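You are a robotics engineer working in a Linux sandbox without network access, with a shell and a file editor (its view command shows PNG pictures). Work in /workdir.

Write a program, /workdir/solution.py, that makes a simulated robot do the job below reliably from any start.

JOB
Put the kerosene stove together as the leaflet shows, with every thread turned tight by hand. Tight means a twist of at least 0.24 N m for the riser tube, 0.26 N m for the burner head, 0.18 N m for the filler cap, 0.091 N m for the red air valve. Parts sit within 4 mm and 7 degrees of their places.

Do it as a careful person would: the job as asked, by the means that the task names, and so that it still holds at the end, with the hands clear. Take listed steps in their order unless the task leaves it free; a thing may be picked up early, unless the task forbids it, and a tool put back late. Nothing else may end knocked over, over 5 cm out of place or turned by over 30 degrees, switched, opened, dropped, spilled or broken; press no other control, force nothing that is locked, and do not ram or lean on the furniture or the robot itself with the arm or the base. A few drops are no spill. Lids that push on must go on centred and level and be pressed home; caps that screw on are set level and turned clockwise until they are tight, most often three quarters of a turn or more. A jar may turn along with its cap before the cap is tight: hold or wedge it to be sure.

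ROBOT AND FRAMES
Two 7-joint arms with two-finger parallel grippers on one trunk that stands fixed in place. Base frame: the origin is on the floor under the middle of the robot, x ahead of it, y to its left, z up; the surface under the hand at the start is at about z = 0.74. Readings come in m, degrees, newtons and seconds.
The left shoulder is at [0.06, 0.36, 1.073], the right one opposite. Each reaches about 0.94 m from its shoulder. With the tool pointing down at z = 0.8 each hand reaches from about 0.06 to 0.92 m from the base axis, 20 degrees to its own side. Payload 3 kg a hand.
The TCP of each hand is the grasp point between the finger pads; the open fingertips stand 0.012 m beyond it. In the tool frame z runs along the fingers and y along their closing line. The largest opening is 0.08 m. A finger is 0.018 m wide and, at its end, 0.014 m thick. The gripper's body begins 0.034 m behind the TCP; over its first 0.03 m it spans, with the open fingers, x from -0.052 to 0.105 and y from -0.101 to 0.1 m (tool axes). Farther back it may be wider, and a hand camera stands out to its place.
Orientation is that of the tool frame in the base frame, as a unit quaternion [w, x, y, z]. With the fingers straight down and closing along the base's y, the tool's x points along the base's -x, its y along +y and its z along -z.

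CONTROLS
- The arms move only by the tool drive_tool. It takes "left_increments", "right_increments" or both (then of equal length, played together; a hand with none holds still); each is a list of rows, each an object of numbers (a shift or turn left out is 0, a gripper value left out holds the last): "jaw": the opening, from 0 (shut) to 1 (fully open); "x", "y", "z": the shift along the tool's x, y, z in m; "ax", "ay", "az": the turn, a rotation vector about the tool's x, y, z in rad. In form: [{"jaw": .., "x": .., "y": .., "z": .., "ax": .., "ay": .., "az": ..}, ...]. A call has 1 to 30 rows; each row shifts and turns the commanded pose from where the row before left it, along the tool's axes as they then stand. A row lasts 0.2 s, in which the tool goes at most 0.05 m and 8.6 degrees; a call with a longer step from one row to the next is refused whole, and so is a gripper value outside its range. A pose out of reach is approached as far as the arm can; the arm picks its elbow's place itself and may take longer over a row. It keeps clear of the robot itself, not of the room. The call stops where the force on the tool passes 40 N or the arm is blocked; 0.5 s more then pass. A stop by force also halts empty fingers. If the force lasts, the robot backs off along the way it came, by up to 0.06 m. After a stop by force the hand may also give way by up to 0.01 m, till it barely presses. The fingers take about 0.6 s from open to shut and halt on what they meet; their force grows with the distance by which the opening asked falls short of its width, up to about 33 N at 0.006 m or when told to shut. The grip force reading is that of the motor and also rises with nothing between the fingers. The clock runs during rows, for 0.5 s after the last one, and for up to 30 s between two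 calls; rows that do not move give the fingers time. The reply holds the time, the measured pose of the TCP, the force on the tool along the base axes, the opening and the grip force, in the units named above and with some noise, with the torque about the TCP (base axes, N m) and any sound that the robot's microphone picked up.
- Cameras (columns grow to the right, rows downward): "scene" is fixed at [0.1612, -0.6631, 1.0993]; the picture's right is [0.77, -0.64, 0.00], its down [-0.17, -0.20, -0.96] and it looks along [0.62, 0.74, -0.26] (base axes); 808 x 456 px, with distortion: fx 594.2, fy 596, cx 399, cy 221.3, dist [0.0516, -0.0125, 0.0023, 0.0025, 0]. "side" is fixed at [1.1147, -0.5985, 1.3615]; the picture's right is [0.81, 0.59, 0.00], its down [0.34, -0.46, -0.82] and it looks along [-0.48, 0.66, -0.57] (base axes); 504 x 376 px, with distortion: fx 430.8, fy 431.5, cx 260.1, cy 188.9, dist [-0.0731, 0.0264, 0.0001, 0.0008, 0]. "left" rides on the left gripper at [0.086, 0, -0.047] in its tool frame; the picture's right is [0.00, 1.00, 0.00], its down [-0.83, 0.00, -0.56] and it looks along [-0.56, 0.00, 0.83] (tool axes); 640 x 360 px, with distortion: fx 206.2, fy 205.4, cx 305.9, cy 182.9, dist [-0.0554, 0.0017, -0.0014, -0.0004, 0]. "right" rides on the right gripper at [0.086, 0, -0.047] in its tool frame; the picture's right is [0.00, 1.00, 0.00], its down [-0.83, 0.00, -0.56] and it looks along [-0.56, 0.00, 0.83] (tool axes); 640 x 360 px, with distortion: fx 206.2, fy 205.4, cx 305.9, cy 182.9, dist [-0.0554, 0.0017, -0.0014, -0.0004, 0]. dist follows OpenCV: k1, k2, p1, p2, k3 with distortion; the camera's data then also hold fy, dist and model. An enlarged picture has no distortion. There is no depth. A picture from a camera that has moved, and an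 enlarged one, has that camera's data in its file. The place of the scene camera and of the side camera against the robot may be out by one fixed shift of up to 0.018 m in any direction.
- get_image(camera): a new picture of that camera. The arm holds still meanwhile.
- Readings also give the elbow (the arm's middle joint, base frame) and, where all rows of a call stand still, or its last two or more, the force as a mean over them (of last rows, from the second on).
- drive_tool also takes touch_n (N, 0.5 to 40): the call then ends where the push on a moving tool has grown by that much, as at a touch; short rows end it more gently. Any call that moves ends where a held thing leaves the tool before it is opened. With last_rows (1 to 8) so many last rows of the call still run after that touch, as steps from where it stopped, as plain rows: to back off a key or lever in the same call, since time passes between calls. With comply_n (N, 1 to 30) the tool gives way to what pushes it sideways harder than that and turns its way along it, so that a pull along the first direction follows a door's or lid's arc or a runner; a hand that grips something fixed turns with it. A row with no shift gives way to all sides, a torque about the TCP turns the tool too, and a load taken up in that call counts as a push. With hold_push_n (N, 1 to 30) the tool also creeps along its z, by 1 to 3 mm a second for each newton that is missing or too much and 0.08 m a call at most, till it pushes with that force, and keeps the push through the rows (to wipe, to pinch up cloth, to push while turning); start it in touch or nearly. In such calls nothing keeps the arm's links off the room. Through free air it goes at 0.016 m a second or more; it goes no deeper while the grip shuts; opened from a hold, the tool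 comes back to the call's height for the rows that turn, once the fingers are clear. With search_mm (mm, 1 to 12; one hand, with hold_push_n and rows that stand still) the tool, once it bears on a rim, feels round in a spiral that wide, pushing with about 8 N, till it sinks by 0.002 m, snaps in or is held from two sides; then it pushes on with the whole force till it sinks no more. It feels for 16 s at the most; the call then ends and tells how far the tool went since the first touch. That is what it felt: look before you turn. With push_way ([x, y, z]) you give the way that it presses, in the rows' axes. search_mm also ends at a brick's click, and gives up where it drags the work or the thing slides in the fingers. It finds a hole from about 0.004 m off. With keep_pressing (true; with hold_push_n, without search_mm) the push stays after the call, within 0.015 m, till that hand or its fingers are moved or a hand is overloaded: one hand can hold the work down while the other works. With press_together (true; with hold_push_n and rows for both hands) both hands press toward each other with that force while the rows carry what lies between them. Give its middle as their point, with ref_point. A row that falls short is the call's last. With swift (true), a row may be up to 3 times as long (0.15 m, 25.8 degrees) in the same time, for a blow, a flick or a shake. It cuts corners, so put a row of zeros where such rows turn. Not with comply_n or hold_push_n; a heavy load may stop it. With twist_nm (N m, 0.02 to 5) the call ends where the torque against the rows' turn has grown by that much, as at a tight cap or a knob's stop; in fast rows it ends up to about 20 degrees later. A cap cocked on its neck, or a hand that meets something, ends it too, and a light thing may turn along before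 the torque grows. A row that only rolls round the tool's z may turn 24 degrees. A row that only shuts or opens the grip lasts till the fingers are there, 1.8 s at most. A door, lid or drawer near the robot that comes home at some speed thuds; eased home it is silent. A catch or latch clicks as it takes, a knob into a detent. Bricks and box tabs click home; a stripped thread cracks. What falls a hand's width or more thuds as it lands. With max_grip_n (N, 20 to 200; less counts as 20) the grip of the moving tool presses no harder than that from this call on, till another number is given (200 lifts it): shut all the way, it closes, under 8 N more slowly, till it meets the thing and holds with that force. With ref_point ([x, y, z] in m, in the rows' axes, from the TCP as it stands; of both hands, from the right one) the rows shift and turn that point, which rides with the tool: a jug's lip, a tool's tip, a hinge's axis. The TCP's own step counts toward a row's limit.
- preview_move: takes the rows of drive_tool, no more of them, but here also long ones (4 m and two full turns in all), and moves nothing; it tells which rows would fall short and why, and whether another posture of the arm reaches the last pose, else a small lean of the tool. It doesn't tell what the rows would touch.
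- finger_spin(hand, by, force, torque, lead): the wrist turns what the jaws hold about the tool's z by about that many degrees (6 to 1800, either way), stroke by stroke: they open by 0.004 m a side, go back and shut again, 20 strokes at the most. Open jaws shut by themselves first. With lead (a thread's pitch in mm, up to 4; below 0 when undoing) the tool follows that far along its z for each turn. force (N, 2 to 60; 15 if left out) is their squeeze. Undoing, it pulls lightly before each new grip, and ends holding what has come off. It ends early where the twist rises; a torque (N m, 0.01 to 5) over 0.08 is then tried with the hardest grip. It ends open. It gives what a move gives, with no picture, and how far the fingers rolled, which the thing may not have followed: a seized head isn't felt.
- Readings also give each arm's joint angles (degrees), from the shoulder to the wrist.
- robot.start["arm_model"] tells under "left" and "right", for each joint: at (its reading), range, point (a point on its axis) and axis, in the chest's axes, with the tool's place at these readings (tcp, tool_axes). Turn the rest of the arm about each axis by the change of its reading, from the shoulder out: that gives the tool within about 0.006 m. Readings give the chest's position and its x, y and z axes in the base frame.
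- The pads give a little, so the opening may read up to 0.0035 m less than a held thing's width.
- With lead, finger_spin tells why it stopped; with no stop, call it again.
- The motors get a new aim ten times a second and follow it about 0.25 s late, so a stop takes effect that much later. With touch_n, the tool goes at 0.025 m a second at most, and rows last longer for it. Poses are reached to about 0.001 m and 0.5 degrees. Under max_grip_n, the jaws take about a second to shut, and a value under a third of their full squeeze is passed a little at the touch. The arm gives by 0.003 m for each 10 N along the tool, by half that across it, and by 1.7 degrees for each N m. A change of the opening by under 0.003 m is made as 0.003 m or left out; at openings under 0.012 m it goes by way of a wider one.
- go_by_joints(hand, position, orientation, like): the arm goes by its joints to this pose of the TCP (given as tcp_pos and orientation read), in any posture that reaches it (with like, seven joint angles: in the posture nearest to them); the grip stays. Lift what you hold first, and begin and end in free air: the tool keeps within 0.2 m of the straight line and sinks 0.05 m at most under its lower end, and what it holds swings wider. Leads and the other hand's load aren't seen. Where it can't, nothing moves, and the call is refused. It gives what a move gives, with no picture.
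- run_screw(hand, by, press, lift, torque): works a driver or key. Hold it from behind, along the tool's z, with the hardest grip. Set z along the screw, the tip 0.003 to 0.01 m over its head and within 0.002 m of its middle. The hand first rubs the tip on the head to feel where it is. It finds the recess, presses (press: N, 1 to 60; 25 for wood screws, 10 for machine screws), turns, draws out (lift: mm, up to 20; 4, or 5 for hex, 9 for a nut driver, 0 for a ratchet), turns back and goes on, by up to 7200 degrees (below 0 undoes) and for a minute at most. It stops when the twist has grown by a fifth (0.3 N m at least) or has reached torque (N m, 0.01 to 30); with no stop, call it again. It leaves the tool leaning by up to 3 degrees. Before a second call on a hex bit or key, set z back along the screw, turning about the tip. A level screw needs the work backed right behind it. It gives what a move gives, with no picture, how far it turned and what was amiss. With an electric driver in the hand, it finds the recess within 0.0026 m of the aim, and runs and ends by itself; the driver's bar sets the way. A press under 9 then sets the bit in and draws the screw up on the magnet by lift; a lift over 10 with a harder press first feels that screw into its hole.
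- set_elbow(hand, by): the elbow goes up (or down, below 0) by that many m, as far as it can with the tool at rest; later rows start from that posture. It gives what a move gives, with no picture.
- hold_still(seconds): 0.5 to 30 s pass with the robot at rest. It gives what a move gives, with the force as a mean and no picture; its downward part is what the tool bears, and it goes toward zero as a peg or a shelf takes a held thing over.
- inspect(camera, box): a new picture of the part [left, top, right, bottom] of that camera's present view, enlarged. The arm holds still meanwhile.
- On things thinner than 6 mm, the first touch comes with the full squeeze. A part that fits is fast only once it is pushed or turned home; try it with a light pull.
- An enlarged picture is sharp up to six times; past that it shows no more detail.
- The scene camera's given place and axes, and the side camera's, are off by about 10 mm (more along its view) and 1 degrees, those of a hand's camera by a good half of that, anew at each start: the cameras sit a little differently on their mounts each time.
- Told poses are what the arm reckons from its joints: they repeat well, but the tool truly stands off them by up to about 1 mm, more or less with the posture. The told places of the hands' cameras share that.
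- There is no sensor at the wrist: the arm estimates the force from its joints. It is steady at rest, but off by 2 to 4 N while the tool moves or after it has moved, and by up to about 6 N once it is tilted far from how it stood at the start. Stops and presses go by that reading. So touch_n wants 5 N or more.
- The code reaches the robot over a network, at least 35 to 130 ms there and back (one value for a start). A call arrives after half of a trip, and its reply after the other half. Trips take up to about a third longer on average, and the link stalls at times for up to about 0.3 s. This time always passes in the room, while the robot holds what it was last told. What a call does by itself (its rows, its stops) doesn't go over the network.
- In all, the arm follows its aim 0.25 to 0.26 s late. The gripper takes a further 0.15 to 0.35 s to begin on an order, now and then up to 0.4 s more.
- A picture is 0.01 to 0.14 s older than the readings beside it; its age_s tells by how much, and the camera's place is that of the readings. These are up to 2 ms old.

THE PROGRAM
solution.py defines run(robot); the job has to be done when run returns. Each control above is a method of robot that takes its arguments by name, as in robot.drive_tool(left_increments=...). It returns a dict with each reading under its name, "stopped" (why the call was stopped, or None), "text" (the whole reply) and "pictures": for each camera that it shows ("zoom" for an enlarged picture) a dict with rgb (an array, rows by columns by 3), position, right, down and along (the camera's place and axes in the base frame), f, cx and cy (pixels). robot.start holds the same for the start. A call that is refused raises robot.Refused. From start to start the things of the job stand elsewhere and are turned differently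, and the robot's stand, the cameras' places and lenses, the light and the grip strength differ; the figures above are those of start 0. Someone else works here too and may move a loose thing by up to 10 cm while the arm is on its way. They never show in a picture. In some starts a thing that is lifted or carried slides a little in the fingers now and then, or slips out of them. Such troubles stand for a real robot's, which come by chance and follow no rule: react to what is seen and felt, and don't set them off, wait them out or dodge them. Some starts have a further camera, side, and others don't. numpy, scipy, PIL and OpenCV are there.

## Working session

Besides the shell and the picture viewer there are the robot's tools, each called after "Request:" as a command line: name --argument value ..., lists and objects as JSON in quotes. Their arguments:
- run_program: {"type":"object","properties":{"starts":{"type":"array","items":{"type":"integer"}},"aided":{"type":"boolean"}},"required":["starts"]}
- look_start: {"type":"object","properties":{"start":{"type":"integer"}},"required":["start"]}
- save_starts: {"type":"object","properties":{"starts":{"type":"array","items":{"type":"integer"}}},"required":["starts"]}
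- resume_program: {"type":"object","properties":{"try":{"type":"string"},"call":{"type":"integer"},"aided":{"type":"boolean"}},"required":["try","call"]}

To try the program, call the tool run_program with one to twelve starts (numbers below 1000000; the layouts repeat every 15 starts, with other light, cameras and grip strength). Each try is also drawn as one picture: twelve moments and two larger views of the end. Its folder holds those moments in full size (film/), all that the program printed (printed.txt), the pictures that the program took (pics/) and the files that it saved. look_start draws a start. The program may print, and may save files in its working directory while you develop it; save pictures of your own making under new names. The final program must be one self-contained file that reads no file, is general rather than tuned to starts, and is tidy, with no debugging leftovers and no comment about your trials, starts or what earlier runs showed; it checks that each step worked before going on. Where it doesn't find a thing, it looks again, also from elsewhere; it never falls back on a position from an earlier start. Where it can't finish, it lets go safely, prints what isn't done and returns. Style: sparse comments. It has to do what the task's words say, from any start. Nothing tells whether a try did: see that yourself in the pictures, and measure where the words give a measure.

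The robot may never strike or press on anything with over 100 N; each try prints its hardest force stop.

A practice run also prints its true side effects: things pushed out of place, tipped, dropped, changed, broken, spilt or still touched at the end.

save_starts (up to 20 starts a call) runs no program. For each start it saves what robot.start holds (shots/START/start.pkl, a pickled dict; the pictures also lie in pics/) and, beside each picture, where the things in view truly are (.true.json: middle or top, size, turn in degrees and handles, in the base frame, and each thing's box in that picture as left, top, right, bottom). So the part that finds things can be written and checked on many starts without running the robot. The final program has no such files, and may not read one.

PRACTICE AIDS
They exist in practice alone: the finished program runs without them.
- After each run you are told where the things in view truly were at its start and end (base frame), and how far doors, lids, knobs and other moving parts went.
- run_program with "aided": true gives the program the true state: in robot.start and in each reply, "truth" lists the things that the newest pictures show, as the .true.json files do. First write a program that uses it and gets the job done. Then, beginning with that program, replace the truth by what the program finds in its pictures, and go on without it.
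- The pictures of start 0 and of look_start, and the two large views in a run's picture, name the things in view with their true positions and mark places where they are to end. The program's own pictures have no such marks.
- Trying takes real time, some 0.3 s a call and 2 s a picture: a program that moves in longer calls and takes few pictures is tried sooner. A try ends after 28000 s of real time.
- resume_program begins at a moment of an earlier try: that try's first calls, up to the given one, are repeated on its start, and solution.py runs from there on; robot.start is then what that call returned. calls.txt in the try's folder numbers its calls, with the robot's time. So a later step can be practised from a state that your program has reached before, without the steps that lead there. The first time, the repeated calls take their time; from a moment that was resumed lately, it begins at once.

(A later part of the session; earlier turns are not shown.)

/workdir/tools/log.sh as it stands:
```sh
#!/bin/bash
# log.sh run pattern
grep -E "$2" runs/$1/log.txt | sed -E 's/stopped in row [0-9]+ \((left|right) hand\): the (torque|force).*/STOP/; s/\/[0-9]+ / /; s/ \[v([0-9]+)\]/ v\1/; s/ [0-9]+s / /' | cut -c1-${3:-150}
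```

Request:
run_program --starts '[55,51,57,61,64,68,63,67]' --aided true

```text
start 55: the program ran to its end; ended at 1550 s after 1055 calls; force stops 0; side effects: none; picture: runs/028_start55/film.png
truly, at the start (base frame, m): stove tank middle [0.704, 0.174, 0.798], turned 97.0 degrees; fuel strainer middle [0.664, -0.056, 0.751], turned -69.0 degrees; pump plunger middle [0.779, -0.201, 0.772], turned -77.0 degrees; copper spirit cup middle [0.63, 0.007, 0.746], turned -162.0 degrees; inner flame cap middle [0.889, -0.09, 0.747], turned 23.0 degrees; outer flame cap middle [0.631, -0.213, 0.753], turned 141.0 degrees; wind guard middle [0.776, -0.002, 0.757], turned 105.0 degrees; stove leg middle [0.82, -0.095, 0.828], turned -90.0 degrees; stove leg middle [0.82, -0.14, 0.828], turned -90.0 degrees; stove leg middle [0.82, -0.185, 0.828], turned -90.0 degrees; pan ring middle [0.809, 0.469, 0.747], turned 152.0 degrees; filler cap middle [0.641, 0.335, 0.756], turned -171.0 degrees; red air valve middle [0.601, 0.42, 0.746], turned 120.0 degrees; riser tube middle [0.865, 0.214, 0.753], turned 51.0 degrees; burner head middle [0.72, -0.345, 0.77], turned 157.0 degrees; parts block middle [0.82, -0.195, 0.753], turned -90.0 degrees
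truly, at the end (base frame, m): stove tank middle [0.706, 0.172, 0.798], turned 96.0 degrees; fuel strainer middle [0.728, 0.128, 0.837], turned 117.0 degrees; pump plunger middle [0.731, 0.248, 0.85], turned 29.0 degrees; copper spirit cup middle [0.697, 0.172, 0.86], turned -56.0 degrees; inner flame cap middle [0.696, 0.171, 0.915], turned 0.0 degrees; outer flame cap middle [0.697, 0.171, 0.915], turned 177.0 degrees; wind guard middle [0.697, 0.171, 0.907], turned -54.0 degrees; stove leg middle [0.645, 0.243, 0.868], turned -38.0 degrees; stove leg middle [0.661, 0.091, 0.868], turned -118.0 degrees; stove leg middle [0.784, 0.181, 0.868], turned -128.0 degrees; pan ring middle [0.69, 0.181, 0.947], turned -144.0 degrees; filler cap middle [0.728, 0.128, 0.845], turned 38.0 degrees; red air valve middle [0.728, 0.128, 0.861], turned 155.0 degrees; riser tube middle [0.697, 0.171, 0.849], turned -171.0 degrees; burner head middle [0.697, 0.171, 0.887], turned 6.0 degrees
The stove is put together.

start 51: the program ran to its end; ended at 1718 s after 1145 calls; force stops 0; side effects: gal pan ring on the floor; picture: runs/028_start51/film.png
truly, at the start (base frame, m): stove tank middle [0.618, 0.041, 0.796], turned 164.0 degrees; fuel strainer middle [0.599, 0.281, 0.751], turned 13.0 degrees; pump plunger middle [0.951, -0.335, 0.772], turned -61.0 degrees; copper spirit cup middle [0.607, -0.371, 0.746], turned 113.0 degrees; inner flame cap middle [0.837, 0.069, 0.747], turned -144.0 degrees; outer flame cap middle [0.706, -0.185, 0.753], turned 36.0 degrees; wind guard middle [0.603, -0.227, 0.757], turned 114.0 degrees; stove leg middle [0.792, -0.077, 0.828], turned -68.0 degrees; stove leg middle [0.809, -0.119, 0.828], turned -68.0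 degrees; stove leg middle [0.826, -0.161, 0.828], turned -68.0 degrees; pan ring middle [0.75, 0.283, 0.747], turned 86.0 degrees; filler cap middle [0.832, 0.133, 0.756], turned 59.0 degrees; red air valve middle [0.618, 0.42, 0.746], turned 97.0 degrees; riser tube middle [0.701, -0.272, 0.753], turned -52.0 degrees; burner head middle [0.841, -0.358, 0.77], turned 75.0 degrees
truly, at the end (base frame, m): stove tank middle [0.669, 0.012, 0.798], turned 164.0 degrees; fuel strainer middle [0.719, 0.016, 0.837], turned -153.0 degrees; pump plunger middle [0.608, 0.064, 0.85], turned -98.0 degrees; copper spirit cup middle [0.666, 0.003, 0.86], turned -169.0 degrees; inner flame cap middle [0.666, 0.003, 0.915], turned -41.0 degrees; outer flame cap middle [0.666, 0.003, 0.915], turned 154.0 degrees; wind guard middle [0.668, 0.003, 0.907], turned -23.0 degrees; stove leg middle [0.581, -0.018, 0.868], turned 165.0 degrees; stove leg middle [0.727, -0.06, 0.868], turned 163.0 degrees; stove leg middle [0.69, 0.088, 0.868], turned 151.0 degrees; pan ring middle [0.327, -0.219, 0.007], turned -19.0 degrees; filler cap middle [0.718, 0.016, 0.845], turned -84.0 degrees; red air valve middle [0.718, 0.016, 0.861], turned -20.0 degrees; riser tube middle [0.666, 0.003, 0.849], turned -106.0 degrees; burner head middle [0.666, 0.003, 0.887], turned -133.0 degrees
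Mishap: the pan ring slipped out of the fingers.
Mishap: the pan ring slipped out of the fingers.
Mishap: the pan ring is not to be seen.
Mishap: the pan ring is not to be seen.
Not done: pan ring.

start 57: the program ran to its end; ended at 1811 s after 1185 calls; force stops 0; side effects: none; picture: runs/028_start57/film.png
truly, at the start (base frame, m): stove tank middle [0.663, -0.158, 0.798], turned 96.0 degrees; fuel strainer middle [0.711, -0.029, 0.751], turned -63.0 degrees; pump plunger middle [0.805, -0.156, 0.772], turned -23.0 degrees; copper spirit cup middle [0.587, -0.339, 0.746], turned 98.0 degrees; inner flame cap middle [0.878, -0.097, 0.747], turned 131.0 degrees; outer flame cap middle [0.687, -0.404, 0.753], turned 26.0 degrees; wind guard middle [0.697, -0.56, 0.757], turned -79.0 degrees; stove leg middle [0.819, -0.293, 0.828], turned -90.0 degrees; stove leg middle [0.819, -0.338, 0.828], turned -90.0 degrees; stove leg middle [0.819, -0.383, 0.828], turned -90.0 degrees; pan ring middle [0.697, 0.257, 0.747], turned 79.0 degrees; filler cap middle [0.617, 0.063, 0.756], turned -1.0 degrees; red air valve middle [0.826, 0.122, 0.746], turned 100.0 degrees; riser tube middle [0.663, -0.323, 0.753], turned 152.0 degrees; burner head middle [0.956, -0.391, 0.77], turned -49.0 degrees
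truly, at the end (base frame, m): stove tank middle [0.666, -0.168, 0.798], turned 90.0 degrees; pump plunger middle [0.698, -0.095, 0.85], turned -164.0 degrees; copper spirit cup middle [0.657, -0.168, 0.86], turned 106.0 degrees; inner flame cap middle [0.656, -0.168, 0.915], turned 117.0 degrees; outer flame cap middle [0.657, -0.168, 0.915], turned 57.0 degrees; wind guard middle [0.657, -0.167, 0.907], turned 12.0 degrees; stove leg middle [0.613, -0.092, 0.868], turned 77.0 degrees; stove leg middle [0.614, -0.245, 0.868], turned 103.0 degrees; stove leg middle [0.745, -0.168, 0.868], turned 100.0 degrees; pan ring middle [0.669, -0.169, 0.947], turned 90.0 degrees; filler cap middle [0.684, -0.215, 0.845], turned 120.0 degrees; red air valve middle [0.684, -0.215, 0.861], turned 118.0 degrees; riser tube middle [0.657, -0.168, 0.849], turned -170.0 degrees; burner head middle [0.657, -0.168, 0.887], turned 66.0 degrees
The stove is put together.

start 61: the program ran to its end; ended at 871 s after 550 calls; force stops 0; side effects: none; picture: runs/028_start61/film.png
truly, at the start (base frame, m): stove tank middle [0.673, -0.028, 0.798], turned -6.0 degrees; fuel strainer middle [0.662, 0.118, 0.751], turned 45.0 degrees; pump plunger middle [0.836, -0.446, 0.772], turned -157.0 degrees; copper spirit cup middle [0.816, -0.046, 0.746], turned -155.0 degrees; inner flame cap middle [0.586, -0.222, 0.747], turned 35.0 degrees; outer flame cap middle [0.655, -0.267, 0.753], turned 172.0 degrees; wind guard middle [0.73, -0.197, 0.757], turned 87.0 degrees; stove leg middle [0.812, -0.214, 0.828], turned -91.0 degrees; stove leg middle [0.811, -0.259, 0.828], turned -91.0 degrees; stove leg middle [0.81, -0.304, 0.828], turned -91.0 degrees;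 pan ring middle [0.78, 0.297, 0.747], turned -47.0 degrees; filler cap middle [0.813, 0.041, 0.756], turned 152.0 degrees; red air valve middle [0.806, 0.119, 0.746], turned -84.0 degrees; riser tube middle [0.595, -0.278, 0.753], turned -106.0 degrees; burner head middle [0.862, -0.148, 0.77], turned 82.0 degrees; parts block middle [0.81, -0.314, 0.753], turned -91.0 degrees
truly, at the end (base frame, m): stove tank middle [0.655, 0.047, 0.798], turned -19.0 degrees; fuel strainer middle [0.606, 0.046, 0.837], turned 137.0 degrees; pump plunger middle [0.713, -0.008, 0.85], turned 99.0 degrees; copper spirit cup middle [0.691, -0.496, 0.746], turned -50.0 degrees; inner flame cap middle [0.586, -0.222, 0.747], turned 35.0 degrees; outer flame cap middle [0.655, -0.267, 0.753], turned 172.0 degrees; wind guard middle [0.753, -0.244, 0.757], turned 74.0 degrees; stove leg middle [0.812, -0.214, 0.828], turned -91.0 degrees; stove leg middle [0.811, -0.259, 0.828], turned -91.0 degrees; stove leg middle [0.81, -0.304, 0.828], turned -91.0 degrees; pan ring middle [0.78, 0.297, 0.747], turned -47.0 degrees; filler cap middle [0.605, 0.046, 0.845], turned 163.0 degrees; red air valve middle [0.605, 0.046, 0.861], turned 71.0 degrees; riser tube middle [0.766, -0.133, 0.753], turned 46.0 degrees; burner head middle [0.862, -0.148, 0.77], turned 82.0 degrees
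Mishap: the riser tube slipped out of the fingers.
Mishap: the riser tube slipped out of the fingers.
Mishap: the riser tube slipped out of the fingers.
Mishap: the riser tube slipped out of the fingers.
Not done: riser tube, spirit cup, burner head, inner flame cap, outer flame cap, wind guard, leg 1, leg 2, leg 3, pan ring.

start 64: the program ran to its end; ended at 1946 s after 1214 calls; force stops 0; side effects: none; picture: runs/028_start64/film.png
truly, at the start (base frame, m): stove tank middle [0.661, 0.106, 0.798], turned -89.0 degrees; fuel strainer middle [0.696, 0.362, 0.751], turned -28.0 degrees; pump plunger middle [0.729, -0.266, 0.772], turned 8.0 degrees; copper spirit cup middle [0.727, -0.36, 0.746], turned 50.0 degrees; inner flame cap middle [0.661, -0.077, 0.747], turned 74.0 degrees; outer flame cap middle [0.842, 0.199, 0.753], turned 95.0 degrees; wind guard middle [0.591, -0.22, 0.757], turned 178.0 degrees; stove leg middle [0.841, -0.104, 0.828], turned -98.0 degrees; stove leg middle [0.834, -0.149, 0.828], turned -98.0 degrees; stove leg middle [0.828, -0.193, 0.828], turned -98.0 degrees; pan ring middle [0.849, 0.457, 0.747], turned -66.0 degrees; filler cap middle [0.845, 0.13, 0.756], turned -2.0 degrees; red air valve middle [0.694, 0.259, 0.746], turned -124.0 degrees; riser tube middle [0.659, -0.134, 0.753], turned -48.0 degrees; burner head middle [0.883, 0.003, 0.77], turned 129.0 degrees
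truly, at the end (base frame, m): stove tank middle [0.692, 0.224, 0.798], turned -104.0 degrees; fuel strainer middle [0.686, 0.273, 0.837], turned -27.0 degrees; pump plunger middle [0.643, 0.161, 0.85], turned 0.0 degrees; copper spirit cup middle [0.701, 0.222, 0.86], turned 14.0 degrees; inner flame cap middle [0.7, 0.221, 0.915], turned 45.0 degrees; outer flame cap middle [0.7, 0.221, 0.915], turned 172.0 degrees; wind guard middle [0.7, 0.222, 0.907], turned 29.0 degrees; stove leg middle [0.725, 0.137, 0.868], turned -117.0 degrees; stove leg middle [0.761, 0.286, 0.868], turned -179.0 degrees; stove leg middle [0.615, 0.242, 0.868], turned -179.0 degrees; pan ring middle [0.71, 0.231, 0.947], turned 136.0 degrees; filler cap middle [0.685, 0.273, 0.845], turned 82.0 degrees; red air valve middle [0.685, 0.273, 0.861], turned -35.0 degrees; riser tube middle [0.7, 0.222, 0.849], turned -158.0 degrees; burner head middle [0.7, 0.222, 0.887], turned 38.0 degrees
Mishap: there is no place to put the burner head.
Mishap: the arm was stopped: stopped in row 3 (left hand): the arm was blocked; the commanded pose is now the measured one.
The stove is put together.

start 68: the program ran to its end; ended at 1620 s after 1095 calls; force stops 0; side effects: none; picture: runs/028_start68/film.png
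truly, at the start (base frame, m): stove tank middle [0.8, 0.077, 0.798], turned -177.0 degrees; fuel strainer middle [0.576, -0.018, 0.751], turned -105.0 degrees; pump plunger middle [0.919, -0.319, 0.772], turned 53.0 degrees; copper spirit cup middle [0.656, -0.027, 0.746], turned 35.0 degrees; inner flame cap middle [0.636, 0.165, 0.747], turned -48.0 degrees; outer flame cap middle [0.605, -0.211, 0.753], turned -51.0 degrees; wind guard middle [0.893, -0.232, 0.757], turned -74.0 degrees; stove leg middle [0.725, -0.138, 0.828], turned -97.0 degrees; stove leg middle [0.72, -0.183, 0.828], turned -97.0 degrees; stove leg middle [0.714, -0.228, 0.828], turned -97.0 degrees; pan ring middle [0.772, 0.4, 0.747], turned 16.0 degrees; filler cap middle [0.657, 0.229, 0.756], turned 45.0 degrees; red air valve middle [0.591, 0.336, 0.746], turned -16.0 degrees; riser tube middle [0.725, 0.206, 0.753], turned 176.0 degrees; burner head middle [0.87, -0.104, 0.77], turned -99.0 degrees; parts block middle [0.713, -0.237, 0.753], turned -97.0 degrees
truly, at the end (base frame, m): stove tank middle [0.705, 0.001, 0.798], turned -141.0 degrees; fuel strainer middle [0.73, 0.044, 0.837], turned 100.0 degrees; pump plunger middle [0.628, -0.019, 0.85], turned 55.0 degrees; copper spirit cup middle [0.711, -0.007, 0.86], turned 147.0 degrees; inner flame cap middle [0.711, -0.006, 0.915], turned 51.0 degrees; outer flame cap middle [0.71, -0.006, 0.915], turned -58.0 degrees; wind guard middle [0.71, -0.006, 0.907], turned -50.0 degrees; stove leg middle [0.68, -0.088, 0.868], turned -109.0 degrees; stove leg middle [0.798, 0.008, 0.868], turned 40.0 degrees; stove leg middle [0.656, 0.062, 0.868], turned -84.0 degrees; pan ring middle [0.707, -0.018, 0.947], turned -21.0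 degrees; filler cap middle [0.73, 0.044, 0.845], turned -58.0 degrees; red air valve middle [0.73, 0.044, 0.861], turned -13.0 degrees; riser tube middle [0.711, -0.006, 0.849], turned 128.0 degrees; burner head middle [0.711, -0.006, 0.887], turned 3.0 degrees
The stove is put together.

start 63: the program ran to its end; ended at 1854 s after 1263 calls; force stops 0; side effects: none; picture: runs/028_start63/film.png
truly, at the start (base frame, m): stove tank middle [0.812, 0.168, 0.798], turned -13.0 degrees; fuel strainer middle [0.62, 0.251, 0.751], turned -51.0 degrees; pump plunger middle [0.861, 0.006, 0.772], turned -130.0 degrees; copper spirit cup middle [0.616, -0.074, 0.746], turned -108.0 degrees; inner flame cap middle [0.819, -0.404, 0.747], turned -100.0 degrees; outer flame cap middle [0.627, 0.007, 0.753], turned 139.0 degrees; wind guard middle [0.734, -0.061, 0.757], turned -43.0 degrees; stove leg middle [0.82, -0.095, 0.828], turned -90.0 degrees; stove leg middle [0.82, -0.14, 0.828], turned -90.0 degrees; stove leg middle [0.82, -0.185, 0.828], turned -90.0 degrees; pan ring middle [0.78, 0.454, 0.747], turned 43.0 degrees; filler cap middle [0.674, 0.068, 0.756], turned 174.0 degrees; red air valve middle [0.602, 0.097, 0.746], turned 92.0 degrees; riser tube middle [0.709, -0.297, 0.753], turned -180.0 degrees; burner head middle [0.9, -0.12, 0.77], turned -82.0 degrees
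truly, at the end (base frame, m): stove tank middle [0.776, 0.172, 0.798], turned -49.0 degrees; fuel strainer middle [0.731, 0.195, 0.837], turned 36.0 degrees; pump plunger middle [0.799, 0.096, 0.85], turned -153.0 degrees; copper spirit cup middle [0.782, 0.178, 0.86], turned -53.0 degrees; inner flame cap middle [0.783, 0.178, 0.915], turned -149.0 degrees; outer flame cap middle [0.783, 0.178, 0.915], turned 89.0 degrees; wind guard middle [0.783, 0.178, 0.907], turned 74.0 degrees; stove leg middle [0.826, -0.089, 0.828], turned -83.0 degrees; stove leg middle [0.824, -0.135, 0.828], turned -90.0 degrees; stove leg middle [0.824, -0.18, 0.828], turned -87.0 degrees; pan ring middle [0.78, 0.454, 0.747], turned 43.0 degrees; filler cap middle [0.731, 0.195, 0.845], turned -155.0 degrees; red air valve middle [0.731, 0.195, 0.861], turned 21.0 degrees; riser tube middle [0.782, 0.178, 0.849], turned -169.0 degrees; burner head middle [0.782, 0.178, 0.887], turned -71.0 degrees
Mishap: the leg 1 is not where it should be.
Mishap: the leg 1 is not where it should be.
Mishap: the leg 1 is not where it should be.
Mishap: the leg 1 is not where it should be.
Not done: leg 1, leg 2, leg 3, pan ring.

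start 67: the program ran to its end; ended at 1678 s after 1128 calls; force stops 0; side effects: none; picture: runs/028_start67/film.png
truly, at the start (base frame, m): stove tank middle [0.751, 0.192, 0.798], turned 175.0 degrees; fuel strainer middle [0.621, 0.173, 0.751], turned -176.0 degrees; pump plunger middle [0.694, 0.054, 0.772], turned -77.0 degrees; copper spirit cup middle [0.724, -0.234, 0.746], turned 177.0 degrees; inner flame cap middle [0.629, 0.02, 0.747], turned -93.0 degrees; outer flame cap middle [0.707, -0.029, 0.753], turned 59.0 degrees; wind guard middle [0.637, -0.188, 0.757], turned 128.0 degrees; stove leg middle [0.82, 0.005, 0.828], turned -90.0 degrees; stove leg middle [0.82, -0.04, 0.828], turned -90.0 degrees; stove leg middle [0.82, -0.085, 0.828], turned -90.0 degrees; pan ring middle [0.764, 0.432, 0.747], turned -95.0 degrees; filler cap middle [0.688, 0.597, 0.756], turned 112.0 degrees; red air valve middle [0.639, 0.486, 0.746], turned 78.0 degrees; riser tube middle [0.601, 0.245, 0.753], turned 53.0 degrees; burner head middle [0.919, -0.111, 0.77], turned 116.0 degrees; parts block middle [0.82, -0.095, 0.753], turned -90.0 degrees
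truly, at the end (base frame, m): stove tank middle [0.701, 0.101, 0.798], turned -151.0 degrees; fuel strainer middle [0.733, 0.139, 0.837], turned -135.0 degrees; pump plunger middle [0.622, 0.094, 0.85], turned 153.0 degrees; copper spirit cup middle [0.706, 0.093, 0.86], turned -40.0 degrees; inner flame cap middle [0.706, 0.093, 0.915], turned 161.0 degrees; outer flame cap middle [0.706, 0.093, 0.915], turned 15.0 degrees; wind guard middle [0.706, 0.093, 0.907], turned 38.0 degrees; stove leg middle [0.661, 0.017, 0.868], turned -104.0 degrees; stove leg middle [0.794, 0.092, 0.868], turned -30.0 degrees; stove leg middle [0.662, 0.17, 0.868], turned -79.0 degrees; pan ring middle [0.718, 0.093, 0.947], turned 89.0 degrees; filler cap middle [0.733, 0.139, 0.845], turned 80.0 degrees; red air valve middle [0.733, 0.139, 0.861], turned -19.0 degrees; riser tube middle [0.706, 0.093, 0.849], turned -152.0 degrees; burner head middle [0.706, 0.093, 0.887], turned 119.0 degrees
The stove is put together.
```

```bash
cd /workdir; tail -45 runs/028_start51/log.txt | cut -c1-210
```

```text
#901 1398s/2306 above [-0.27 0.06 0.65] [-1. -1. -1.4] 
#903 1404s/2320 inserted 0.1 [-0.5 -0.1 0.15] [-1.5 -0.9 1.8] 
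#908 1409s/2333 fitted leg 2 0.58 0.73 [-0.83 -0.16 0.09] 0.4 [v113]
#908 1409s/2333 CHECKPOINT return_block 
#908 1409s/2333 CHECKPOINT carry_out leg 3 
#908 1409s/2333 take leg 3 right 0.28 pitch 0 [0. 0. 140.7] lean 0 0 goal [690.34 88.71 787.52] 0 
#915 1420s/2344 measure leg 3 0.59 0.86 [2.26 2.22 1.34] [824.16 -157.23 747.06] [v114]
#917 1425s/2348 at grasp [0.26 0.02 0.47] [-1.3 -2.7 2.8] 
#918 1426s/2349 gripped 8.8 9.2 37.1 [1.4 -1.7 1.1] 
#926 1438s/2369 in hand leg 3 0.51 0.51 [-3.78 0.03 -1.87] [-0.02 -1.46 -0. ] [v115]
#928 1438s/2374 tank 0.5 [0.21 -0.4 -0.67] [0.01 -0.17 0.24] [665.97 3.52 739.4 ] [v116]
#930 1444s/2378 above [0.17 -0.05 0.12] [0.1 -0.9 -1.8] 
#932 1449s/2396 inserted 0.7 [0.59 0.37 0.72] [0.1 -0.6 0.5] 
#937 1454s/2409 fitted leg 3 0.58 0.65 [-0.36 -0.11 -0.21] 0.1 [v117]
#937 1454s/2409 CHECKPOINT return_block 
#937 1454s/2409 CHECKPOINT carry_out pan ring 
#937 1454s/2409 take pan ring left 1.18 pitch 0 [69.1 -0. 16.3] lean 1 0 goal [666.14 3.62 940.9 ] 0 
#949 1471s/2425 measure pan ring 0.66 0.74 [-0.81 -0.03 -0.28] [734.06 283.49 738.25] [v118]
#952 1476s/2429 at grasp [-0.33 0.18 -0.67] [1.6 -1.7 -0.1] 
#955 1479s/2433 gripped 18.4 18.8 36.6 [0.6 -1.5 1.5] 
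#957 1482s/2438 STOP go_by_joints stopped (left hand): the held thing left the tool; the commanded pose is now the measured one 
#958 1484s/2439 slipped pan ring 0.0 
#958 1484s/2439 MISHAP the pan ring slipped out of the fingers 
#965 1490s/2446 blob [739.7 287.17] 2098 ('pan ring', 1.84, ([750.27, 286.43, 746.17]), 1) 
#965 1490s/2446 take pan ring left 1.17 pitch 0 [69.1 -0. 16.3] lean 1 0 goal [666.14 3.62 940.9 ] 0 
#971 1496s/2453 measure pan ring 0.66 0.75 [-0.66 -0.43 -0.48] [749.6 286.04 738.4 ] [v119]
#974 1502s/2457 at grasp [-0.25 -0.76 0.17] [1.4 -2. -0.4] 
#976 1504s/2461 gripped 18.4 18.8 36.8 [2.1 -1.3 1.5] 
#979 1510s/2472 STOP go_by_joints stopped (left hand): the held thing left the tool; the commanded pose is now the measured one 
#980 1512s/2477 STOP drive_tool None heard: thud, thud, thud 
#980 1512s/2477 slipped pan ring 0.0 
#980 1512s/2477 MISHAP the pan ring slipped out of the fingers 
#995 1529s/2497 blob [1151.6 115.96] 1142 None 
#1036 1586s/2548 blob [1125.15 -276.4 ] 1943 None 
#1037 1586s/2549 blob [1185.56 -312.2 ] 27 None 
#1052 1605s/2569 blob [1039.43 -272.4 ] 491 None 
#1058 1612s/2574 MISHAP the pan ring is not to be seen 
#1064 1618s/2581 tank 0.53 [0.11 -0.6 -0.2 ] [-0.17 -0.11 -0.13] [666.09 2.92 739.21] [v120]
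#1065 1618s/2583 fitted pan ring 0.11 0.09 [0.02 -0.22 8.96] 1.0 [v121]
#1079 1633s/2597 blob [1126.57 -277.83] 2054 None 
#1094 1652s/2616 blob [1040.67 -272.14] 507 None 
#1120 1685s/2646 blob [1156.28 115.08] 1223 None 
#1140 1710s/2669 MISHAP the pan ring is not to be seen 
#1140 1710s/2669 CHECKPOINT return_block 
#1140 1710s/2669 CHECKPOINT park 
```

```bash
cd /workdir && grep -n "" runs/028_start61/log.txt | tail -62 | cut -d: -f2- | cut -c1-200
```

```text
#384 618s/927 twist 12 0.0 [1.6 -1. 1.9] -0.3 11.1 stopped in row 3 (left hand): the torque grew by the amount asked; the 
#387 621s/935 twist 1 0.0 [0.9 0.2 1.8] -0.26 11.1 stopped in row 3 (left hand): the torque grew by the amount asked; the 
#390 625s/942 twist 2 0.0 [0.8 0.4 0.5] -0.11 11.1 stopped in row 3 (left hand): the torque grew by the amount asked; the 
#393 628s/948 twist 1 0.1 [0. -0.3 0.8] -0.11 11.1 stopped in row 3 (left hand): the torque grew by the amount asked; the 
#398 632s/955 dragged? 0.59 0.59 -0.017728018235381757 
#398 632s/955 tank 0.56 [0.08 0.13 -0.05] [-0.05 0. -0.04] [670.69 -20.57 740.35] [v48]
#399 632s/956 fitted air valve 0.42 0.85 [0.33 0.02 0.27] 1.8 [v49]
#401 636s/958 CHECKPOINT return_block 
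#401 636s/958 CHECKPOINT carry_out plunger 
#401 636s/959 take plunger right 0.8 pitch 20 [-1.09 0. 62.31] lean 20 20 goal [721.62 -57.61 826.83] 40 
#414 657s/978 measure plunger 0.74 0.82 [-0.62 1.33 0.24] [835.33 -444.93 739.32] [v50]
#417 662s/982 at grasp [0.55 0.03 -0.28] [-0.7 0.8 -0.1] 
#422 668s/988 gripped 17.8 18.9 42.1 [0.5 1.3 0.2] 
#428 677s/1003 in hand plunger 0.66 0.66 [0.41 0.55 -0.52] [-0.51 0.41 0.19] [v51]
#430 677s/1007 tank 0.64 [-0.17 1.71 -0.73] [-0.09 -0.26 -0.19] [670.52 -18.85 739.63] [v52]
#431 680s/1009 above [0.21 -0.06 -0.11] [-0.6 -1.1 -1.8] 
#433 687s/1020 inserted -0.5 [-0.75 -0.27 -0.23] [0.6 0.9 -0.6] 
#438 692s/1026 fitted plunger 0.58 0.8 [1.26 -0.15 -0.43] 0.3 [v53]
#438 692s/1026 CHECKPOINT return_block 
#438 692s/1026 CHECKPOINT carry_out riser tube 
#438 692s/1026 take riser tube right 2.0 pitch 50 [-7.45 0. 21.26] lean 40 50 goal [670.42 -18.53 833.32] 0 
#447 704s/1035 measure riser tube 0.59 0.9 [-1.62 2.85 1.53] [599.34 -256.94 752.51] [v54]
#451 710s/1040 at grasp [0.26 0.11 0.12] [-0.9 -0.4 1. ] 
#452 712s/1041 gripped 25.2 25.8 42.0 [-0.9 -0.4 1.1] 
#456 719s/1050 STOP go_by_joints stopped (right hand): the held thing left the tool; the commanded pose is now the measured one heard: thud 
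#457 720s/1052 slipped riser tube 0.0 
#457 720s/1052 MISHAP the riser tube slipped out of the fingers 
#464 728s/1061 blob [734.15 -106.62] 242 ('riser tube', 1.54, ([736.98, -107.93, 751.46]), 90) 
#464 728s/1063 make way riser tube ['tank'] 
#464 728s/1064 shift tank [670.52 -18.85] [655.52 56.15] -15 [] 
#464 728s/1064 take tank left 0.77 pitch 0 [0. 0. 94.] lean 0 0 goal [655.52 56.15 740. ] 0 
#474 748s/1082 measure tank 0.69 0.95 [0.15 -1.56 -0.18] [670.41 -20.14 739.48] [v55]
#476 752s/1086 at grasp [0.15 0.13 -0.11] [1.9 -0.8 2.9] 
#477 753s/1089 gripped 27.4 28.0 42.2 [1.2 0.5 2.3] 
#480 758s/1102 lifted 0.7262836024725106 0.3737163975274793 [1.6 -0.5 -16.7] 
#481 762s/1114 dragged [0.39 -0.45 7.78] [0.8 -1.4 -14.9] 
#487 769s/1126 measure tank 0.68 0.93 [2.17 -0.22 -0.69] [657.11 56.04 739.32] [v56]
#487 769s/1130 take riser tube right 3.72 pitch 80 [-6.15 0. 19.76] lean 10 10 goal [624.67 -169.9 752.9 ] 90 
#499 791s/1149 measure riser tube 0.62 0.89 [-0.55 0.2 1.18] [722.81 -92.28 752.55] [v57]
#501 795s/1152 at grasp [0.4 -0.3 0.01] [-1. 2.7 -1.2] 
#502 796s/1154 gripped 25.2 25.8 42.0 [-0.2 2.4 -1.3] 
#503 798s/1156 STOP drive_tool stopped in row 4 (right hand): the held thing left the tool; the commanded pose is now the measured one 
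#504 800s/1157 slipped riser tube 0.0 
#504 800s/1157 MISHAP the riser tube slipped out of the fingers 
#511 807s/1165 blob [736.26 -102.76] 255 ('riser tube', 1.62, ([739.45, -105.02, 751.27]), 90) 
#511 807s/1168 take riser tube right 3.82 pitch 70 [-6.01 0. 20.29] lean 20 20 goal [624.67 -169.9 752.9 ] 90 
#517 817s/1178 measure riser tube 0.63 0.88 [-0.47 -0.49 1.28] [725.43 -90. 752.46] [v58]
#519 821s/1181 at grasp [0.4 1.29 0.45] [-0.1 0.1 0.7] 
#521 824s/1184 gripped 24.8 25.8 42.1 [-0.6 0.6 0.2] 
#523 826s/1187 STOP go_by_joints stopped (right hand): the held thing left the tool; the commanded pose is now the measured one 
#524 828s/1189 slipped riser tube 0.0 
#524 828s/1189 MISHAP the riser tube slipped out of the fingers 
#531 835s/1197 blob [801.48 -84.5 ] 222 ('riser tube', 1.67, ([802.14, -88. , 752.1 ]), 90) 
#531 835s/1200 take riser tube right 3.72 pitch 90 [-3.2 0. 17.7] lean 0 0 goal [647.84 -139.7 752.9 ] 90 
#538 848s/1212 measure riser tube 0.6 0.89 [-0.46 0.05 0.38] [797.51 -67.77 752.39] [v59]
#540 852s/1216 at grasp [-0.01 0.11 -0.34] [-0.1 -1. -1.6] 
#541 853s/1217 gripped 25.2 25.8 41.7 [0. -1. -1.6] 
#545 863s/1231 STOP go_by_joints stopped (right hand): the held thing left the tool; the commanded pose is now the measured one heard: thud 
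#546 864s/1232 slipped riser tube 0.0 
#546 864s/1232 MISHAP the riser tube slipped out of the fingers 
#546 864s/1232 CHECKPOINT return_block 
#546 864s/1232 CHECKPOINT park 
```

```bash
cd /workdir && tail -32 runs/028_start63/log.txt | cut -c1-200; tools/log.sh 028_start63 "block|shift|dragged |lifted"
```

```text
#1090 1638s/2346 blob [1126.77 304.48] 1662 None 
#1096 1645s/2353 blob [1030.13 343.24] 39 None 
#1106 1659s/2367 blob [1009.13 292.78] 170 None 
#1113 1667s/2375 blob [933.19 -227.8 ] 60 None 
#1125 1683s/2389 blob [963.3 -58.37] 65 None 
#1126 1683s/2390 blob [885.04 -80.05] 32 None 
#1131 1689s/2397 blob [863.33 -34.53] 38 None 
#1135 1694s/2402 slot leg 1 0.3 
#1136 1694s/2403 blob [1157.72 -91.18] 639 None 
#1137 1694s/2405 blob [849.8 95.57] 67 None 
#1142 1702s/2411 slot leg 1 0.23 
#1143 1702s/2412 blob [1029.22 360.7 ] 45 None 
#1158 1722s/2431 slot leg 1 0.43 
#1158 1722s/2431 take leg 1 left 0.79 pitch -30 [1.6 0. 137.27] lean 30 30 goal [865.48 151.39 786.74] 0 
#1171 1742s/2449 measure leg 1 0.12 0.88 [-2.12 -0.2 0.24] [820.61 -92.35 745.41] [v109]
#1171 1742s/2449 MISHAP the leg 1 is not where it should be 
#1171 1742s/2449 CHECKPOINT return_block 
#1183 1756s/2464 blob [825.83 -196.85] 3439 ('block', 1.9, ([822.58, -192.89, 751.87]), 0) 
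#1188 1763s/2471 blob [1126.13 304.59] 1712 None 
#1203 1783s/2490 blob [1011.58 292.26] 181 None 
#1210 1791s/2498 blob [934.72 -228.76] 58 None 
#1222 1808s/2513 blob [964.29 -58.37] 60 None 
#1223 1808s/2514 blob [880.08 -81.25] 26 None 
#1224 1808s/2515 blob [900.85 -76.78] 15 None 
#1229 1813s/2520 blob [861.61 -38.62] 21 None 
#1233 1818s/2526 slot leg 1 0.25 
#1234 1818s/2527 blob [1159.65 -90.78] 675 None 
#1235 1818s/2529 blob [850.51 97.47] 63 None 
#1240 1826s/2535 slot leg 1 0.16 
#1245 1833s/2543 blob [889.94 -63.05] 16 None 
#1256 1847s/2555 slot leg 1 0.41 
#1256 1847s/2555 CHECKPOINT park 
#31 blob [824.36 -198.03] 3484 ('block', 1.89, ([821.19, -194.17, 751.73]), 0) 
#61 shift tank [813.1 178.76] [783.1 178.76] -35 [] 
#74 lifted 1.1026659679357342 -0.5026659679358003 [-1.2 0.1 -13.2] 
#75 dragged [0.34 -0.67 7.86] [-0.6 1. -14.1] 
#81 CHECKPOINT return_block 
#115 CHECKPOINT return_block 
#238 CHECKPOINT return_block 
#385 CHECKPOINT return_block 
#418 CHECKPOINT return_block 
#564 CHECKPOINT return_block 
#593 CHECKPOINT return_block 
#593 make way burner head ['block'] 
#593 shift block [821.28 -194.2 ] [761.28 -344.2 ] -15 [] 
#593 take block right 0.29 pitch 0 [85. 0. 21.2] lean 0 0 goal [761.28 -344.2 740. ] 0 
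#606 measure block 0.7 0.84 [-0.04 -1.46 1.95] [821.24 -195.63 740.37] v71
#615 lifted -0.18987653674418237 0.18987653674418237 [0.3 1.3 -0.3] 
#617 dragged [0.51 -0.52 0.68] [-1.8 0.6 1.1] 
#623 measure block 0.68 0.83 [-0.16 0.06 0.49] [762.14 -344.45 740.49] v72
#743 CHECKPOINT return_block 
#743 shift block [762.14 -344.45] [821.28 -194.2 ] 15 [] 
#743 take block right 0.29 pitch 0 [85. 0. 21.2] lean 0 0 goal [821.28 -194.2 740. ] 0 
#755 measure block 0.69 0.82 [-0.08 0.06 0.26] [762.06 -344.39 740.76] v92
#766 lifted -0.7281376701002706 0.42813767010019266 [0.9 -0.5 -1.8] 
#768 dragged [0.28 -0.17 1.84] [-1.9 -1.1 -0.2] 
#774 measure block 0.69 0.82 [-0.07 0.04 0.47] [822.36 -194.46 740.47] v93
#807 CHECKPOINT return_block 
#843 CHECKPOINT return_block 
#873 CHECKPOINT return_block 
#891 blob [826.82 -197.48] 3545 ('block', 1.89, ([822.8 , -193.27, 751.72]), 1) 
#989 blob [825. -196.33] 3464 ('block', 1.9, ([822.49, -193.08, 751.57]), 0) 
#1085 blob [825.48 -196.74] 3436 ('block', 1.9, ([822.44, -193.23, 751.74]), 0) 
#1171 CHECKPOINT return_block 
#1183 blob [825.83 -196.85] 3439 ('block', 1.9, ([822.58, -192.89, 751.87]), 0) 
```

```bash
cd /workdir && for d in runs/02[3-8]_start*; do n=$(grep -c " take " $d/log.txt 2>/dev/null); s=$(grep " slipped " $d/log.txt | grep -v MISHAP | sed -E 's/.* slipped //' | tr '\n' ';'); echo "$d takes=$n  $s"; done; cat runs/028_start61/calls.txt | sed -n '450,458p;500,505p;519,525p;540,547p' | cut -c1-330
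```

```text
runs/023_start46 takes=3  air valve 0.0 ;
runs/024_start45 takes=7  air valve 2.7 ;
runs/025_start49 takes=24  riser tube 0.0 ;riser tube 0.0 ;pan ring 0.0 ;
runs/025_start51 takes=12  
runs/025_start53 takes=21  
runs/025_start54 takes=19  
runs/025_start55 takes=4  
runs/025_start56 takes=18  
runs/025_start57 takes=11  
runs/025_start58 takes=17  
runs/026_start51 takes=  
runs/027_start51 takes=  
runs/028_start51 takes=16  pan ring 0.0 ;pan ring 0.0 ;
runs/028_start55 takes=18  
runs/028_start57 takes=20  
runs/028_start61 takes=11  riser tube 0.0 ;riser tube 0.0 ;riser tube 0.0 ;riser tube 0.0 ;
runs/028_start63 takes=17  
runs/028_start64 takes=24  
runs/028_start67 takes=21  
runs/028_start68 takes=20  
450 708.2 s drive_tool
451 710.2 s drive_tool
452 711.5 s drive_tool
453 713.1 s drive_tool
454 715.1 s go_by_joints
455 716.9 s go_by_joints
456 719.0 s go_by_joints
457 720.4 s drive_tool
458 722.0 s go_by_joints
500 793.0 s drive_tool
501 795.2 s drive_tool
502 796.5 s drive_tool
503 798.1 s drive_tool
504 799.6 s drive_tool
505 801.3 s go_by_joints
519 821.4 s drive_tool
520 822.7 s drive_tool
521 823.9 s drive_tool
522 825.4 s drive_tool
523 826.2 s go_by_joints
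524 827.6 s drive_tool
525 829.3 s go_by_joints
540 851.9 s drive_tool
541 853.2 s drive_tool
542 854.7 s drive_tool
543 856.0 s go_by_joints
544 860.2 s go_by_joints
545 863.0 s go_by_joints
546 864.4 s drive_tool
547 865.8 s go_by_jointsgrep: runs/026_start51/log.txt: No such file or directory
grep: runs/027_start51/log.txt: No such file or directory
```

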